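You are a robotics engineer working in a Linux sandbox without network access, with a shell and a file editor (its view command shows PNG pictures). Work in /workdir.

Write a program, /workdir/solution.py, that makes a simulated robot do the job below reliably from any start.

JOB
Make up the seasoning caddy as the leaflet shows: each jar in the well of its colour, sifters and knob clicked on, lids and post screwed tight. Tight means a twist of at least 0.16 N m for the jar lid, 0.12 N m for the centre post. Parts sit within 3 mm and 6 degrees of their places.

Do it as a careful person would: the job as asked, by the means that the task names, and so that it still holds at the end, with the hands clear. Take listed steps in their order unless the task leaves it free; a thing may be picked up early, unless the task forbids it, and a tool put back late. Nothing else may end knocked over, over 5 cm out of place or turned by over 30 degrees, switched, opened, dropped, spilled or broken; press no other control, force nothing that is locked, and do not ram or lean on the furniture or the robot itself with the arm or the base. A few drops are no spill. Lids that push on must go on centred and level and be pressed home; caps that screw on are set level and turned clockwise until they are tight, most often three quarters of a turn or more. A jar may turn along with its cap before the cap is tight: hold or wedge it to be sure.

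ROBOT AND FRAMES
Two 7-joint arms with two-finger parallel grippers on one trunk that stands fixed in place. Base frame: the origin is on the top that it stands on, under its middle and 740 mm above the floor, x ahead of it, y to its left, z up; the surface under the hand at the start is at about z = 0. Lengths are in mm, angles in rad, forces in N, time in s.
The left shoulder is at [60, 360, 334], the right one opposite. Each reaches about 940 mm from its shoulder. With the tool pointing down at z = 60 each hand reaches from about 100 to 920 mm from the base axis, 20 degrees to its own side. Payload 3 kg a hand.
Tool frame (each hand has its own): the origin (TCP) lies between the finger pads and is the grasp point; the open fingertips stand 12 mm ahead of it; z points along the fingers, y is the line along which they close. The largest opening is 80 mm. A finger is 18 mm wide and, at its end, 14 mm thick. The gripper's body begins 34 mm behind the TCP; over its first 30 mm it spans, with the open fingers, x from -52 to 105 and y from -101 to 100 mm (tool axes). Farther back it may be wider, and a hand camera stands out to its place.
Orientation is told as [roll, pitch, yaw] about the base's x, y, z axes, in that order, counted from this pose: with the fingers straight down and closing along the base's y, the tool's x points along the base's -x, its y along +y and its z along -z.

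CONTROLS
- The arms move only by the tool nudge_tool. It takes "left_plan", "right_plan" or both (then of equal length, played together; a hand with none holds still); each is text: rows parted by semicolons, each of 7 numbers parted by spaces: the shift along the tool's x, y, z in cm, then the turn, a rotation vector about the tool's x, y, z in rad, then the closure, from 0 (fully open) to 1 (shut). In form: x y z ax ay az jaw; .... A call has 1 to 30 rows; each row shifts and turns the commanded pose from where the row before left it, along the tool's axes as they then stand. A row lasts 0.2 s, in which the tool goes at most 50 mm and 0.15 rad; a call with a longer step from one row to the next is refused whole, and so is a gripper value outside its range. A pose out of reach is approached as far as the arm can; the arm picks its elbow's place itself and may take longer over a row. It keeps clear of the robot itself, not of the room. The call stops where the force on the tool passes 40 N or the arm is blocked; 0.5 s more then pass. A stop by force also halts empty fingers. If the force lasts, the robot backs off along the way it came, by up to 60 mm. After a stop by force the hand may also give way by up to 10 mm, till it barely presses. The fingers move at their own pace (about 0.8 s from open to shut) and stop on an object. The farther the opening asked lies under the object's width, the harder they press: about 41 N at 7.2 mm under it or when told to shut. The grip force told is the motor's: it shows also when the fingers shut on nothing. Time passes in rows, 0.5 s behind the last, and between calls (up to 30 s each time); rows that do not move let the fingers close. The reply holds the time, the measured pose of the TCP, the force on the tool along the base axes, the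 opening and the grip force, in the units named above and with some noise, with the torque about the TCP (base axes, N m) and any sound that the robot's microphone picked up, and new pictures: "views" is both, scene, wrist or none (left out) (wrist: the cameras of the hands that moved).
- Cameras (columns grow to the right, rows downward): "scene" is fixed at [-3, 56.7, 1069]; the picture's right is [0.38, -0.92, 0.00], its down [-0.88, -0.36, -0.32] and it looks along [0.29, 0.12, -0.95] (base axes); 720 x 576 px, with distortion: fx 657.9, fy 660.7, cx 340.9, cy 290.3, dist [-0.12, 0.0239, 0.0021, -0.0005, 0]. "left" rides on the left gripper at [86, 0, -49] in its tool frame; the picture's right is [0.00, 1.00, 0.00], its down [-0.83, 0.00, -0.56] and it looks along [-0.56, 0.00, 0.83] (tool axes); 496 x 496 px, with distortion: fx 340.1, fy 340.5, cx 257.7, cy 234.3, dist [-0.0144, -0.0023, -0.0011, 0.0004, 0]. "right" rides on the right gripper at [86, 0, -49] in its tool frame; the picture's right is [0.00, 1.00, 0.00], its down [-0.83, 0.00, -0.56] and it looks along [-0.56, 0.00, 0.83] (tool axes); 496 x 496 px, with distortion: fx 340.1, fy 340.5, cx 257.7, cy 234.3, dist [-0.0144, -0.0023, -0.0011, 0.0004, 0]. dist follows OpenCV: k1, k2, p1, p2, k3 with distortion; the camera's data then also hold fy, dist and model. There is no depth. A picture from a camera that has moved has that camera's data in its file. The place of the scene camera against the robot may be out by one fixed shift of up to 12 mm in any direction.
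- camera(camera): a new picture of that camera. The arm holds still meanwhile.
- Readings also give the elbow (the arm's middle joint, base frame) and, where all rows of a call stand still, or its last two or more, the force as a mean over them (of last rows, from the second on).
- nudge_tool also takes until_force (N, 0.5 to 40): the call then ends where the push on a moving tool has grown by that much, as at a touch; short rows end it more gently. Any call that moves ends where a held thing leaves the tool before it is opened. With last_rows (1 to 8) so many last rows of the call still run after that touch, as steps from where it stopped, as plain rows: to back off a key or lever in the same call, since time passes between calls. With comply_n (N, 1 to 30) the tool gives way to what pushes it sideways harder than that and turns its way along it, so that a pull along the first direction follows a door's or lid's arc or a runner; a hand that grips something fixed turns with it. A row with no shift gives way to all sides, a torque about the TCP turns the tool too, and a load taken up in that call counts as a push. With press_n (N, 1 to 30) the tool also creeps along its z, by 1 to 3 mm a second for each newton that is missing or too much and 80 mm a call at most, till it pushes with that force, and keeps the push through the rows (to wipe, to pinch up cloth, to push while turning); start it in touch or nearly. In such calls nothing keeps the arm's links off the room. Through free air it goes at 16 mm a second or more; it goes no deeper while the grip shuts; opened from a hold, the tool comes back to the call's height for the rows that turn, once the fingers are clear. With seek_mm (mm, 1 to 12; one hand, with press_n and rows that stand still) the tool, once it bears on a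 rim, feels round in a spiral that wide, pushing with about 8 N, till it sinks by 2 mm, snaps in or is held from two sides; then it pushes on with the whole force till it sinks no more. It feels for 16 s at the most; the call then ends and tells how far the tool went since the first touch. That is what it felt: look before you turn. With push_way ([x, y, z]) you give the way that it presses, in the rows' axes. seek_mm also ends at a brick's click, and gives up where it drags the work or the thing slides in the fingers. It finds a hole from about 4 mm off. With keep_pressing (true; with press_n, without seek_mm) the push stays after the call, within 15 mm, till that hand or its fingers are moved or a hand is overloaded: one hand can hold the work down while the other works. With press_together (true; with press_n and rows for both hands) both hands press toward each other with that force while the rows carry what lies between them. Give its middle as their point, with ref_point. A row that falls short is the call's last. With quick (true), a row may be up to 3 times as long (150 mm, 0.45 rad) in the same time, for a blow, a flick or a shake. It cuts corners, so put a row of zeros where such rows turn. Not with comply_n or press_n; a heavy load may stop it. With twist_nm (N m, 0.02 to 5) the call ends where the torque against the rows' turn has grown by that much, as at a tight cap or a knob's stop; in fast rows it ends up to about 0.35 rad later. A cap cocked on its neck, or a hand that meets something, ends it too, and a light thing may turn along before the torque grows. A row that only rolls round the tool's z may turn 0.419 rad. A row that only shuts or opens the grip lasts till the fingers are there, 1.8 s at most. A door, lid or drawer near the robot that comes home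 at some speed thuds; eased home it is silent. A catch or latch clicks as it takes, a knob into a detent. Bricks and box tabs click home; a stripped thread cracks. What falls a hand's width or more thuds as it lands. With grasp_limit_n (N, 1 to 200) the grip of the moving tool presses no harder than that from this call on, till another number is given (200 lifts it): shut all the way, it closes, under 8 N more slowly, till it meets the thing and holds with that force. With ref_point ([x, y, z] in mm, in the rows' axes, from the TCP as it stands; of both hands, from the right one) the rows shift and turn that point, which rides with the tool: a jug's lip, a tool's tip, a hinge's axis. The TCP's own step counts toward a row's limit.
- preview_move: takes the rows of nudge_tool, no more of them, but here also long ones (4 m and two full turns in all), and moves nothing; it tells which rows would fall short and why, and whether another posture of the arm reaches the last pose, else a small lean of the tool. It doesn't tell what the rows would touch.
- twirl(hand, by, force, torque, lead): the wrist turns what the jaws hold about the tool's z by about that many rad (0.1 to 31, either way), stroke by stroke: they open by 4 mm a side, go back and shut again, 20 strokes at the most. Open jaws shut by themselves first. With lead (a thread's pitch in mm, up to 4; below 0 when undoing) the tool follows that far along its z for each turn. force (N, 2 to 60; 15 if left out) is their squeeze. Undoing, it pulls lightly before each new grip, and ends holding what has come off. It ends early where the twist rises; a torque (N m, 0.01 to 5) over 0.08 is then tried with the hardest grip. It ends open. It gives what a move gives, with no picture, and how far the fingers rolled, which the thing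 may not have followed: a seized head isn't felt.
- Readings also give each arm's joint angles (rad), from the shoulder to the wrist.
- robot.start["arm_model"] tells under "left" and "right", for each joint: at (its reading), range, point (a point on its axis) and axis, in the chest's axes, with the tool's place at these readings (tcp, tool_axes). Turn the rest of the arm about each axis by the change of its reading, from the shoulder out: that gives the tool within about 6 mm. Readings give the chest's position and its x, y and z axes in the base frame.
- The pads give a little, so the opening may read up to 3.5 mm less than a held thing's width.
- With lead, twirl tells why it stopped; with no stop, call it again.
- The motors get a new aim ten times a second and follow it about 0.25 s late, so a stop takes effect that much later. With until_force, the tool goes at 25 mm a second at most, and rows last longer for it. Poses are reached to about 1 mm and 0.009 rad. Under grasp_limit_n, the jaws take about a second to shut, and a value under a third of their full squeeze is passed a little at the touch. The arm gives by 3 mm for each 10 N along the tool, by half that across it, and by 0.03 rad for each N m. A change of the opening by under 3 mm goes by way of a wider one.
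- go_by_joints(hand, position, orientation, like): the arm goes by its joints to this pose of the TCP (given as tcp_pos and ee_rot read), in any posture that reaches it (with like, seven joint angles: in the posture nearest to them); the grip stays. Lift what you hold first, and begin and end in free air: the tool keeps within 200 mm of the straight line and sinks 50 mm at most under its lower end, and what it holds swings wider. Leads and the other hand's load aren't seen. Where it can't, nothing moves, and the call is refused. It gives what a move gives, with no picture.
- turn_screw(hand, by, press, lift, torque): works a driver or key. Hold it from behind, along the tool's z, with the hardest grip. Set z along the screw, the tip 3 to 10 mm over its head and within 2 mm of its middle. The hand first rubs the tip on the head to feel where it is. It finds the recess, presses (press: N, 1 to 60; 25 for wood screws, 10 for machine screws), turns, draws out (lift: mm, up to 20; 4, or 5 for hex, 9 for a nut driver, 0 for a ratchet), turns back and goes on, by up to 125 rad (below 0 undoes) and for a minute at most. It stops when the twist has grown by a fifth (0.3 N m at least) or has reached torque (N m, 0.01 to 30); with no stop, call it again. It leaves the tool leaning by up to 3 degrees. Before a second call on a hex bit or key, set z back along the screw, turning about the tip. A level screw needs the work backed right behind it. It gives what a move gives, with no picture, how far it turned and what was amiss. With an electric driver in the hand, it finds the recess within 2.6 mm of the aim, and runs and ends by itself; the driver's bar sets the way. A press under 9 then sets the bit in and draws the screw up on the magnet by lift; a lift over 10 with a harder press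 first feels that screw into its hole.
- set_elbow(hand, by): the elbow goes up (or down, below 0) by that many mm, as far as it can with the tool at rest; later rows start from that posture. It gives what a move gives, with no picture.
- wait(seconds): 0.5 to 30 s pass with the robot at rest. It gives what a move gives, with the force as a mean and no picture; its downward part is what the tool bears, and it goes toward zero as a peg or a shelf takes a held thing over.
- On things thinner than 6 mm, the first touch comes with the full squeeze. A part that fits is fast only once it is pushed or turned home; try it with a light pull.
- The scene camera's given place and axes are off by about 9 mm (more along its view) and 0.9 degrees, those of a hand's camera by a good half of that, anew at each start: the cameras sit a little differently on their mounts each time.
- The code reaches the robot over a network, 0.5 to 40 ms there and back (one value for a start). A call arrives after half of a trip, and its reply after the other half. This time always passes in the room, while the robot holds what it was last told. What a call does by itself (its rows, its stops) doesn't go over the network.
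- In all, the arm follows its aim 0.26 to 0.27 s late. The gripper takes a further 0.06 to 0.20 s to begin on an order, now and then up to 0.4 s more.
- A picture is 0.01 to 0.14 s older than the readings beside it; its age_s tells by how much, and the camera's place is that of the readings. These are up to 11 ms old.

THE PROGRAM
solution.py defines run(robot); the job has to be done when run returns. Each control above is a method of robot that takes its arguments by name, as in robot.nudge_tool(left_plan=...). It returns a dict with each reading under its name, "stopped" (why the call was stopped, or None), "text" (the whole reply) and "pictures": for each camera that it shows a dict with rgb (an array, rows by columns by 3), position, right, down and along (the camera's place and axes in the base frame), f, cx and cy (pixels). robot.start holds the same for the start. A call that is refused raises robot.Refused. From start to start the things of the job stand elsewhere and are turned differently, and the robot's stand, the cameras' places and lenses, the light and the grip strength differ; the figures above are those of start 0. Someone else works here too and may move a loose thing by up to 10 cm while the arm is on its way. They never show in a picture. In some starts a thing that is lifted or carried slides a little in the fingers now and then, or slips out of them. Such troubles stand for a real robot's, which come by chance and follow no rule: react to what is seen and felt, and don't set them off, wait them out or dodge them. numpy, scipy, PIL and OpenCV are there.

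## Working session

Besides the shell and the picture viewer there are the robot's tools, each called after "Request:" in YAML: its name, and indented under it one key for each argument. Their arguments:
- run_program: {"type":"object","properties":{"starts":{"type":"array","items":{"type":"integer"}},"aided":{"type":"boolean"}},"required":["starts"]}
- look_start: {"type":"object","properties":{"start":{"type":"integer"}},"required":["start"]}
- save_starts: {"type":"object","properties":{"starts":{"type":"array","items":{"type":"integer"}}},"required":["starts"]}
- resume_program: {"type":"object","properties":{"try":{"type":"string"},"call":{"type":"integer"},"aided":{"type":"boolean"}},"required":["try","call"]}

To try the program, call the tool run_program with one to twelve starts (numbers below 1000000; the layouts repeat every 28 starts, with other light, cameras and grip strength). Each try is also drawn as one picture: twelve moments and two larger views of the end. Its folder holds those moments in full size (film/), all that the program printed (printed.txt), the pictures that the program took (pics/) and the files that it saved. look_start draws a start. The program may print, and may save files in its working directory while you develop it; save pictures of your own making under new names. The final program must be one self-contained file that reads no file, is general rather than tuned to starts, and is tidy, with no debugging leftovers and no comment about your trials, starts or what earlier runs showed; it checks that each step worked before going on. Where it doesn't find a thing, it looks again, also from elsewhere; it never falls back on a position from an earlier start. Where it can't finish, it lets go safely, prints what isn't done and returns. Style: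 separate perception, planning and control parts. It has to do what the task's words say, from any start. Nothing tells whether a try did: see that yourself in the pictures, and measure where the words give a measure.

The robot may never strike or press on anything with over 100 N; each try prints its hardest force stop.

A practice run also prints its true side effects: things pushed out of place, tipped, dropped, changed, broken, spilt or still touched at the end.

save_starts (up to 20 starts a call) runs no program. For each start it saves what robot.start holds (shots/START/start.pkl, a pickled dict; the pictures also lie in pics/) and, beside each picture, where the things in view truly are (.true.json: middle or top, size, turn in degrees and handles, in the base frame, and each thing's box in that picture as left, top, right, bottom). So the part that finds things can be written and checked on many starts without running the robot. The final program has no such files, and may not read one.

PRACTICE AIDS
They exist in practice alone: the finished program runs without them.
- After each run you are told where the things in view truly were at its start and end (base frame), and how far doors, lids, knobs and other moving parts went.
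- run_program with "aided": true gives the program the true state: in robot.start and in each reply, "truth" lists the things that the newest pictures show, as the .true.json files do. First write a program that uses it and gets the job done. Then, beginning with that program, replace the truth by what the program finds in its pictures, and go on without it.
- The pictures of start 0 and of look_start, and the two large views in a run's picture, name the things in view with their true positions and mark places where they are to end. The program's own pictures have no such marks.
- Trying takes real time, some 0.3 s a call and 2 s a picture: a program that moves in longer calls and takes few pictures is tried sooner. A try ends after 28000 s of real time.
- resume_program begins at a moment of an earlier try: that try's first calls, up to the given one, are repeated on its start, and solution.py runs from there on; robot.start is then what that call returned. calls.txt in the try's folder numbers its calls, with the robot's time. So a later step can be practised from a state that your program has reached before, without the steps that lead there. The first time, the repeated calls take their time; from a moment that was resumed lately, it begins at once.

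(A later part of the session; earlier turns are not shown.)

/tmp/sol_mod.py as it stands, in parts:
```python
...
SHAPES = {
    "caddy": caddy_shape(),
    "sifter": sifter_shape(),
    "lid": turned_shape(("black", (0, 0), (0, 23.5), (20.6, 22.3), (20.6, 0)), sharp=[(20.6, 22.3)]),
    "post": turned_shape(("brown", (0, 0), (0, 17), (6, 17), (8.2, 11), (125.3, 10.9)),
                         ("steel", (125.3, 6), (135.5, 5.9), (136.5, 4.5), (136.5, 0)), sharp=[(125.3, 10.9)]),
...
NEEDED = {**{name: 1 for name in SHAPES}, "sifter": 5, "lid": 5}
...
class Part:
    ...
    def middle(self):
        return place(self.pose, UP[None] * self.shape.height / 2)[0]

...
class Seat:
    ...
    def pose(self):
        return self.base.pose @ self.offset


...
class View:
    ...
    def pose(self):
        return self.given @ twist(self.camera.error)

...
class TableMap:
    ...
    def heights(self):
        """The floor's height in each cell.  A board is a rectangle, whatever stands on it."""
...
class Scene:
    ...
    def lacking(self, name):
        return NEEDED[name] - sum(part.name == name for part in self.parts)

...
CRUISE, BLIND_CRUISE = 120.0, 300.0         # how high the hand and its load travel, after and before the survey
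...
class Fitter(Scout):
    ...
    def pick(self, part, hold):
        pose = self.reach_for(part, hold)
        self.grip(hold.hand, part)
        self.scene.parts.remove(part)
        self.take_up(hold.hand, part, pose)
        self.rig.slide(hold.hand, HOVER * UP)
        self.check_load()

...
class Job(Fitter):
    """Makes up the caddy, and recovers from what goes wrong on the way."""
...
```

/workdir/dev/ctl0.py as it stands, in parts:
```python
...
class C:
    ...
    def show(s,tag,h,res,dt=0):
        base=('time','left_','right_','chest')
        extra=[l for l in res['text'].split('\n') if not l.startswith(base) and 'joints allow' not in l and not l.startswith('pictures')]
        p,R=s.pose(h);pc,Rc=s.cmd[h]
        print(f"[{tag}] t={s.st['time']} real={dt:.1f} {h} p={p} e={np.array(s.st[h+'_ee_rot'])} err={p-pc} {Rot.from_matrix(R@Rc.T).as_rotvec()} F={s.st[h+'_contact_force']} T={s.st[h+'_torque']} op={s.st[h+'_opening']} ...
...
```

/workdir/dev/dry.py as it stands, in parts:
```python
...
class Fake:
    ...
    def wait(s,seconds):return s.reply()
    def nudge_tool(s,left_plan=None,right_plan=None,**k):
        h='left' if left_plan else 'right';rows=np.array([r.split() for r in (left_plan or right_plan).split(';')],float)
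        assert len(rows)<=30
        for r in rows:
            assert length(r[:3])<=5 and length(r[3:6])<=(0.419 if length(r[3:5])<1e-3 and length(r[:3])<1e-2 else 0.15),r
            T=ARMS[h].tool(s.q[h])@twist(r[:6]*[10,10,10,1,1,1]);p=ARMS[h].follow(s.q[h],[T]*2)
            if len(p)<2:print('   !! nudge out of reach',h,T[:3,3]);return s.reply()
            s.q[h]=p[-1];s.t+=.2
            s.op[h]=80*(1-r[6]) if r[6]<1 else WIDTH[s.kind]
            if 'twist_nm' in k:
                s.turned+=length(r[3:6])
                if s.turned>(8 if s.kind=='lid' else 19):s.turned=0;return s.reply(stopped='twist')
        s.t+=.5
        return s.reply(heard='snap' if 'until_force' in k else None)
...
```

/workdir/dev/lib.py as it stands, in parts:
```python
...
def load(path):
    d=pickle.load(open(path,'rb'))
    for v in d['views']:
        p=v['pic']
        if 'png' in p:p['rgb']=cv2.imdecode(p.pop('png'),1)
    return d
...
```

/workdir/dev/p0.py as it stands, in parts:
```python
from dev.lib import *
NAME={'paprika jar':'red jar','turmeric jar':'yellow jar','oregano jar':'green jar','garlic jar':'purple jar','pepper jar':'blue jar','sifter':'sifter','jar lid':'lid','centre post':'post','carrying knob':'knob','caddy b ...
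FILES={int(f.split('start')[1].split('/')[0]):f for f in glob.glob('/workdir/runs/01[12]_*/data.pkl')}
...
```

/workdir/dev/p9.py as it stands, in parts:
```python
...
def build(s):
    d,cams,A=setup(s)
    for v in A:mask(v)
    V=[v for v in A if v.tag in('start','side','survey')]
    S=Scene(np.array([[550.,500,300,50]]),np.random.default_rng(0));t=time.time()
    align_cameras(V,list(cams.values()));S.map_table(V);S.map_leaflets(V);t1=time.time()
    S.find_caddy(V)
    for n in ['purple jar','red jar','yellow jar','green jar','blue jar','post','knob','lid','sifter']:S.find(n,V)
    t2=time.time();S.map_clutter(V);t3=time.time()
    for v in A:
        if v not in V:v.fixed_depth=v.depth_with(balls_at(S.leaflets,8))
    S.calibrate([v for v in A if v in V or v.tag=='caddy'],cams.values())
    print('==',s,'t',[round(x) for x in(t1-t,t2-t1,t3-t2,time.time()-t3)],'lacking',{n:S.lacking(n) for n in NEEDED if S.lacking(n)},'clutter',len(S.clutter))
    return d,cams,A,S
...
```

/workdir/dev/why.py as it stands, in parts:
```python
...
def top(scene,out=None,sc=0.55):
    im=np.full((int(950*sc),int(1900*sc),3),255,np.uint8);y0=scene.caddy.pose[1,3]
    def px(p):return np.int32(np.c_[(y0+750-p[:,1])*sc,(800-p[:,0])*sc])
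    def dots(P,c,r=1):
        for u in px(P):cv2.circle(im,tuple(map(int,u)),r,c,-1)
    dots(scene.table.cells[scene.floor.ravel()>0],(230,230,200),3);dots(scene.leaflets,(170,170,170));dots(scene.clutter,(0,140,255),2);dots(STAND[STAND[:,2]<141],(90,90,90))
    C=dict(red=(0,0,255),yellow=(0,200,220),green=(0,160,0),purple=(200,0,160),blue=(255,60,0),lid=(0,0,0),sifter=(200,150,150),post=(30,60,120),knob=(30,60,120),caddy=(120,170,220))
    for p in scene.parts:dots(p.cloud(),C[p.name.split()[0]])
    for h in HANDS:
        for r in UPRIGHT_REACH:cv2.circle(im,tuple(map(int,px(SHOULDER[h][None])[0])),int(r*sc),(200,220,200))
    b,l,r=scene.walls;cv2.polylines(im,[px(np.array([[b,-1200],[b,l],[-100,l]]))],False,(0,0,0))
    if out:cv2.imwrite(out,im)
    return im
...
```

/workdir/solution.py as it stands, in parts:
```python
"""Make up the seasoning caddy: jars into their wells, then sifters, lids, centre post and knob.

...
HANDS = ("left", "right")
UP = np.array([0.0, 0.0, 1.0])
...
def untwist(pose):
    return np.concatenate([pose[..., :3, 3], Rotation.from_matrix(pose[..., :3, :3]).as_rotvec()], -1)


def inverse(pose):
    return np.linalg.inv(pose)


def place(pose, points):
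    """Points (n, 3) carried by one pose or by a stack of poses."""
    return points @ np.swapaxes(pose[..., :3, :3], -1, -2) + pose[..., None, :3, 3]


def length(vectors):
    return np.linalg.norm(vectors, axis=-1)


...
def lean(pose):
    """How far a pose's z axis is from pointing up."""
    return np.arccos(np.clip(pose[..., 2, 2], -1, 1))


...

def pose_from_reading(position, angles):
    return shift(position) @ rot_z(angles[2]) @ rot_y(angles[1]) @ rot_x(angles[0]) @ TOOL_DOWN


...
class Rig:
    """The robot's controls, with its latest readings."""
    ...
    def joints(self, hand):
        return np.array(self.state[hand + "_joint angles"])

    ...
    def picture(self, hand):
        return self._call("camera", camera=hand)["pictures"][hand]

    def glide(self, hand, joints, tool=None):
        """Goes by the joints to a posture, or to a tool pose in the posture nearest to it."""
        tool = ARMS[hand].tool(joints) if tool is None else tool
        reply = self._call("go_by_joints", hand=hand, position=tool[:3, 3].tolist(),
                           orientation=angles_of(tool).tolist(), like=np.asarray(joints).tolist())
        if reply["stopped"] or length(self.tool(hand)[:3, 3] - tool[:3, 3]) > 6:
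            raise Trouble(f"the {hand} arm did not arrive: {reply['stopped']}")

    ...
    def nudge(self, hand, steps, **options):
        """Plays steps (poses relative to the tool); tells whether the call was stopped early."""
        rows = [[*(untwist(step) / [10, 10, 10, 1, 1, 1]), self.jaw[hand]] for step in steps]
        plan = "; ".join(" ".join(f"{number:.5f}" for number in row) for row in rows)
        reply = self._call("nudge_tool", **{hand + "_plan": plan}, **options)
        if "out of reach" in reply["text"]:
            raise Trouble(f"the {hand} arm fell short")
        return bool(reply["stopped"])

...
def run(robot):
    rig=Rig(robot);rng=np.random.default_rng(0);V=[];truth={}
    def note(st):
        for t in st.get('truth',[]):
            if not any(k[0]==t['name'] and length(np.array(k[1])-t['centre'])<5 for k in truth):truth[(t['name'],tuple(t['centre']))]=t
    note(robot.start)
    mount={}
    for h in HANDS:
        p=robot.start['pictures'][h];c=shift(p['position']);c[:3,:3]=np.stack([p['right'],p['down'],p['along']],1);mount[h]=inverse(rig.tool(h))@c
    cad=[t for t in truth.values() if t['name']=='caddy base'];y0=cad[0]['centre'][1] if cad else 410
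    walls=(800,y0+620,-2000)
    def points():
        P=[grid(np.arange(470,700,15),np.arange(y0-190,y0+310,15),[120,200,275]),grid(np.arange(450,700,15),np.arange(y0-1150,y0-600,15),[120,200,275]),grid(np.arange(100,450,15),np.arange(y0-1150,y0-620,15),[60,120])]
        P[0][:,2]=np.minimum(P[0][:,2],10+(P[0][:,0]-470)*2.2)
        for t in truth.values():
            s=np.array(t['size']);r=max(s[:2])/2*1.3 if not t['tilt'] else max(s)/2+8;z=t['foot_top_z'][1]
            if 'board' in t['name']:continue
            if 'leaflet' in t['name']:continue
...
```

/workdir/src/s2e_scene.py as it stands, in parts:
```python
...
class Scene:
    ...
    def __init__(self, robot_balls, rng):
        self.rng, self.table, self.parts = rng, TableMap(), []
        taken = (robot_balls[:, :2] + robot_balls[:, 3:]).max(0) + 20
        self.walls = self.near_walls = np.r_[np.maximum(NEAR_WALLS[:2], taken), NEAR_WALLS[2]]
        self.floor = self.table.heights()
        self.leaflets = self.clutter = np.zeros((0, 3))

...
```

View /tmp/m.jpg

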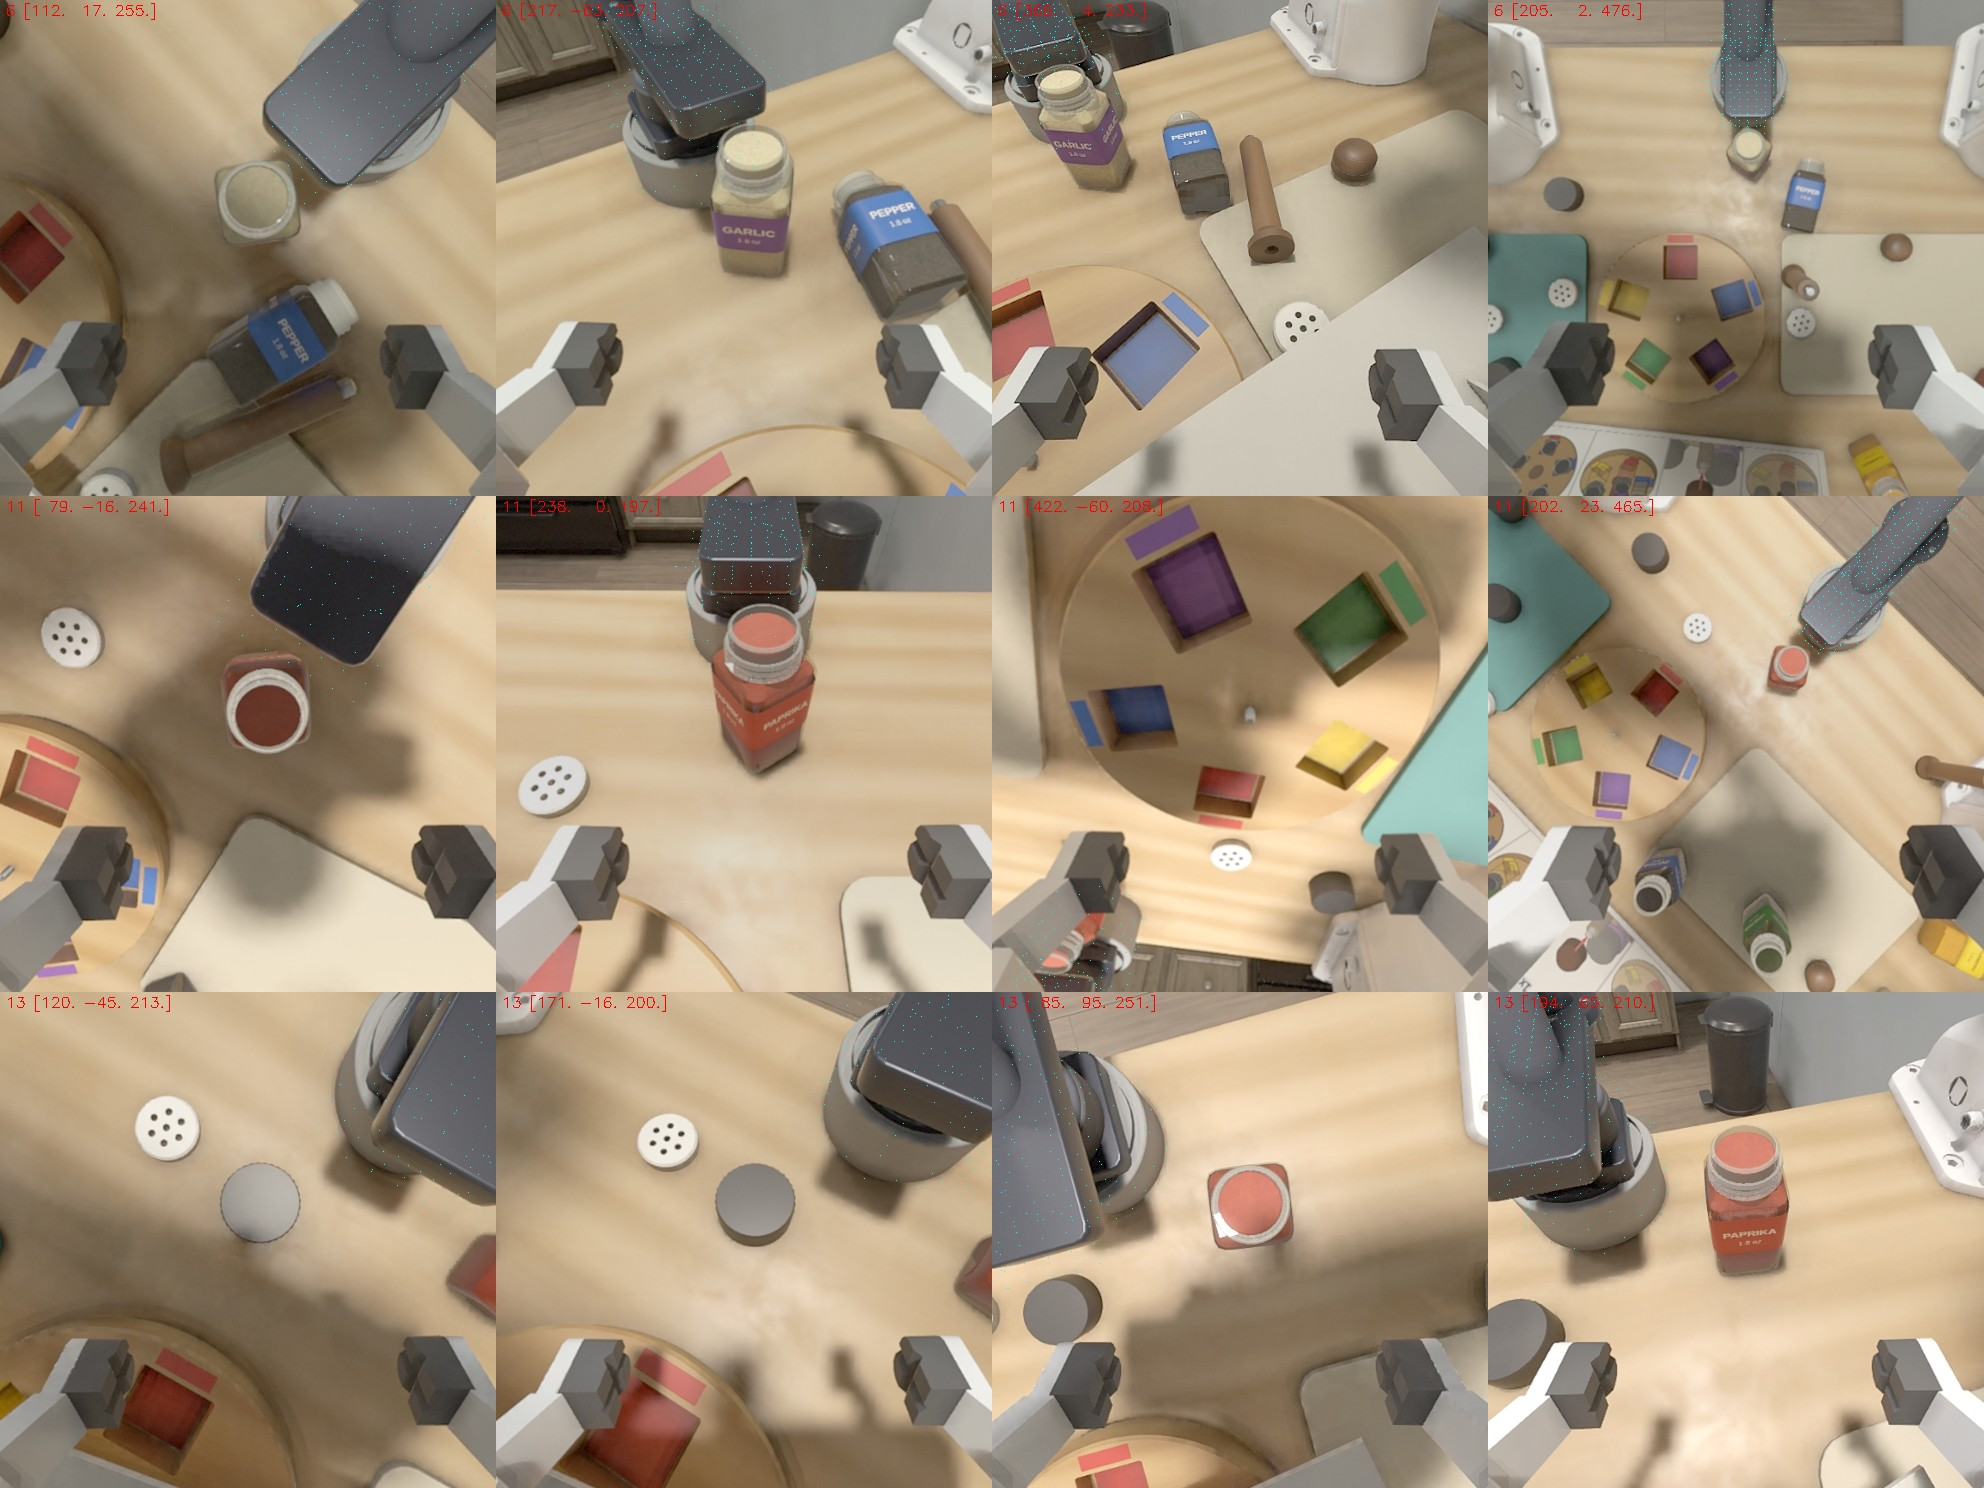

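```bash
cd /workdir; df -h /workdir | tail -1; du -sh runs; ls runs/012_start3/pics | head -6; cat runs/012_start3/pics/$(ls runs/012_start3/pics | grep json | head -1) | head -c 600; echo; head -5 runs/012_start3/calls.txt
cat > dev/tail.py <<'EOF'


# ---------------------------------------------------------------- development only
import pickle, time, traceback, os, sys
np.set_printoptions(precision=1, suppress=True, linewidth=200)
CFG = {}
exec(open('/workdir/dev/cfg.py').read(), CFG)
_LOG, _REC, _CHECK, _TRUTH, _N = open('log.txt', 'w'), [], [], {}, [0]
_NAME = {'paprika jar': 'red jar', 'turmeric jar': 'yellow jar', 'oregano jar': 'green jar', 'garlic jar': 'purple jar',
         'pepper jar': 'blue jar', 'sifter': 'sifter', 'jar lid': 'lid', 'centre post': 'post', 'carrying knob': 'knob',
         'caddy base': 'caddy'}
_LAST = {'truth': [], 'job': None, 'time': 0}
def log(*a):
    print(*a, file=_LOG, flush=True)
def vs_truth(name, pose):
    mid = place(pose, UP[None] * SHAPES[name].height / 2)[0]
    c = [t for t in _LAST['truth'] if _NAME.get(t['name']) == name]
    if not c:
        return ''
    t = min(c, key=lambda t: length(mid - t['centre']))
    return f"err {mid - t['centre']} tilt {np.degrees(lean(pose)):.0f}:{t['tilt']}"
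_call0 = Rig._call
def _call(self, control, **k):
    t = time.process_time() - _LAST.get('cpu', 0)
    try:
        r = _call0(self, control, **k)
    except Trouble as e:
        _N[0] += 1
        log(f'  #{_N[0]} {control} {e}'[:300], np.round(k.get('like', 0), 2).tolist())
        _REC.append((control, k, None))
        raise
    _N[0] += 1
    _LAST['cpu'] = time.process_time()
    if 'truth' in r:
        _LAST['truth'] = r['truth']
    _REC.append((control, k, {**r, 'pictures': {h: {a: b for a, b in p.items() if a != 'rgb'} for h, p in (r.get('pictures') or {}).items()}}))
    h = k.get('hand') or k.get('camera') or ('left' if 'left_plan' in k else 'right')
    if control == 'camera':
        log(f'  #{_N[0]} camera {h} cpu {t:.1f}')
    else:
        s = self.state
        opt = {a: b for a, b in k.items() if a not in ('left_plan', 'right_plan', 'hand', 'position', 'orientation', 'like')}
        rows = k.get(h + '_plan', '').count(';') + 1 if control == 'nudge_tool' else ''
        extra = [l for l in r['text'].split('\n') if not l.startswith(('time', 'left_', 'right_', 'chest', 'pictures', 'truth')) and 'joints allow' not in l and l.strip()]
        log(f"  #{_N[0]} {s['time']} {control[:5]}{rows} {h[0]} {opt or ''} p={s[h + '_tcp_pos']} e={np.round(s[h + '_ee_rot'], 2).tolist()} F={s[h + '_contact_force']} T={s[h + '_torque']} op={s[h + '_opening']} cpu {t:.1f}", *extra)
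    return r
Rig._call = _call
def _wrap(cls, name, before=None, after=None):
    f = getattr(cls, name) if cls else globals()[name]
    def g(*a, **k):
        if before:
            m = before(*a, **k)
            if m: log(m)
        r = f(*a, **k)
        if after:
            m = after(r, *a, **k)
            if m: log(m)
        return r
    setattr(cls, name, g) if cls else globals().__setitem__(name, g)
_grades = []
_wrap(None, 'grade', after=lambda r, *a, **k: _grades.append(round(float(r), 2)))
def _state(job):
    s = job.scene
    return dict(call=_N[0], parts=[(p.name, p.pose, s.parts.index(p.base) if p.base else None) for p in s.parts], leaflets=np.float32(s.leaflets),
                clutter=np.float32(s.clutter), walls=s.walls, near_walls=s.near_walls, cams={h: (c.mount, c.error, c.cast) for h, c in job.cameras.items()},
                parked=set(job.parked), rest=dict(job.planner.rest), jaw=dict(job.rig.jaw), joints={h: job.rig.joints(h) for h in HANDS})
def restore(job, st, sums):
    s = job.scene
    s.parts = [Part(n, p) for n, p, _ in st['parts']]
    for p, (_, _, b) in zip(s.parts, st['parts']):
        p.base = None if b is None else s.parts[b]
    s.leaflets, s.clutter, s.walls, s.near_walls = st['leaflets'], st['clutter'], st['walls'], st['near_walls']
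    s.table.sums = sums
    s.floor = s.table.heights()
    for h, c in job.cameras.items():
        c.mount, c.error, c.cast = st['cams'][h]
    job.parked, job.planner.rest, job.cruise = set(st['parked']), dict(st['rest']), CRUISE
def _check(job, kind):
    _CHECK.append(_state(job))
    return f'ADVANCE {kind} at call {_N[0]}'
_wrap(Job, 'advance', before=_check)
exec(open('/workdir/dev/hooks.py').read())
_run0 = run
_init0 = Job.__init__
def _init(self, robot):
    _LAST['job'] = self
    _init0(self, robot)
Job.__init__ = _init
def run(robot):
    _LAST['truth'] = robot.start.get('truth', [])
    start0 = robot.start
    if CFG.get('resume'):
        folder, call = CFG['resume']
        old = pickle.load(open(f'/workdir/runs/{folder}/rec.pkl', 'rb'))
        st = [c for c in old['check'] if c['call'] == call][-1]
        _N[0] = call
        robot.start = {**robot.start, 'pictures': pickle.load(open('/workdir/shots/0/start.pkl', 'rb'))['pictures']}
        def survey(job):
            restore(job, st, old['sums'])
            job.survey_views = []
        Job.survey = survey
    try:
        CFG['main'](globals(), robot) if CFG.get('main') else _run0(robot)
    except Exception:
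        traceback.print_exc(limit=-4, file=sys.stdout)
        traceback.print_exc(file=_LOG)
    finally:
        job = _LAST['job']
        _CHECK.append(_state(job))
        pickle.dump(dict(rec=_REC, check=_CHECK, sums=np.float32(job.scene.table.sums),
                         start={**start0, 'pictures': {h: {a: b for a, b in p.items() if a != 'rgb'} for h, p in (start0.get('pictures') or {}).items()}}), open('rec.pkl', 'wb'))
        _LOG.close()
        print('t', job.rig.state['time'], 'calls', _N[0], 'cpu', round(time.process_time()))
EOF
cat > dev/hooks.py <<'EOF'
_wrap(Scene, 'confirm', before=lambda s, p, v: _grades.clear() or _LAST.__setitem__('before', p.middle),
      after=lambda r, s, p, v: f"CONFIRM {p.name} {r} grades {_grades} moved {p.middle - _LAST['before']} at {p.middle} {vs_truth(p.name, p.pose)}")
_wrap(None, 'held_pose', after=lambda r, name, pose, view, tool: f"HELD {name} grade {_grades[-1]} change {untwist(r @ inverse(pose)) * [1, 1, 1, 57, 57, 57]} given {vs_truth(name, tool @ pose)} seen {vs_truth(name, tool @ r)}")
_wrap(Scene, 'find', after=lambda r, s, name, *a: f"FIND {name} {[p.middle.round().tolist() for p in r]}")
_wrap(Job, 'carry_out', before=lambda j, m: f"MOVE {m.part.name} {m.pick.hand} from {m.part.middle} to {'seat' if m.seat else 'table' if m.put else 'hand'} {m.put and m.put.pose[:3, 3]} cost {m.cost:.1f}")
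_wrap(Job, 'recover', before=lambda j, t: f"RECOVER {t}")
_wrap(Fitter, 'lower', after=lambda r, *a: f"LOWERED to {r:.1f}")
_wrap(Scout, 'survey', after=lambda r, j: print('lacking', {n: j.scene.lacking(n) for n in NEEDED if j.scene.lacking(n)}))
EOF
cat > dev/cfg.py <<'EOF'
def main(g, robot):
    job = g['Job'](robot)
    job.survey()
EOF
cat > mk.sh <<'EOF'
#!/bin/sh
cd /workdir; cat src/s*.py > solution.py; [ "$1" = dev ] && cat dev/tail.py >> solution.py; python -m py_compile solution.py && wc -l solution.py
EOF
chmod +x mk.sh; ./mk.sh dev
```

```text
/dev/vda        252G  2.8G   79G   4% /
451M	runs
000_left.json
000_left.png
000_right.json
000_right.png
000_scene.json
000_scene.png
{"position": [-17.7, 779.6, 320.7], "right": [-0.001, 1.0, -0.0002], "down": [0.8269, 0.0009, 0.5623], "along": [0.5623, 0.0004, -0.8269], "f": 340.1, "cx": 257.7, "cy": 234.3, "fy": 340.5, "dist": [-0.0144, -0.0023, -0.0011, 0.0004, 0], "model": "radial", "age_s": 0.028}
1 3.0 s go_by_joints
2 4.8 s go_by_joints
3 6.5 s go_by_joints
4 6.5 s camera
5 8.6 s go_by_joints
2332 solution.py
```

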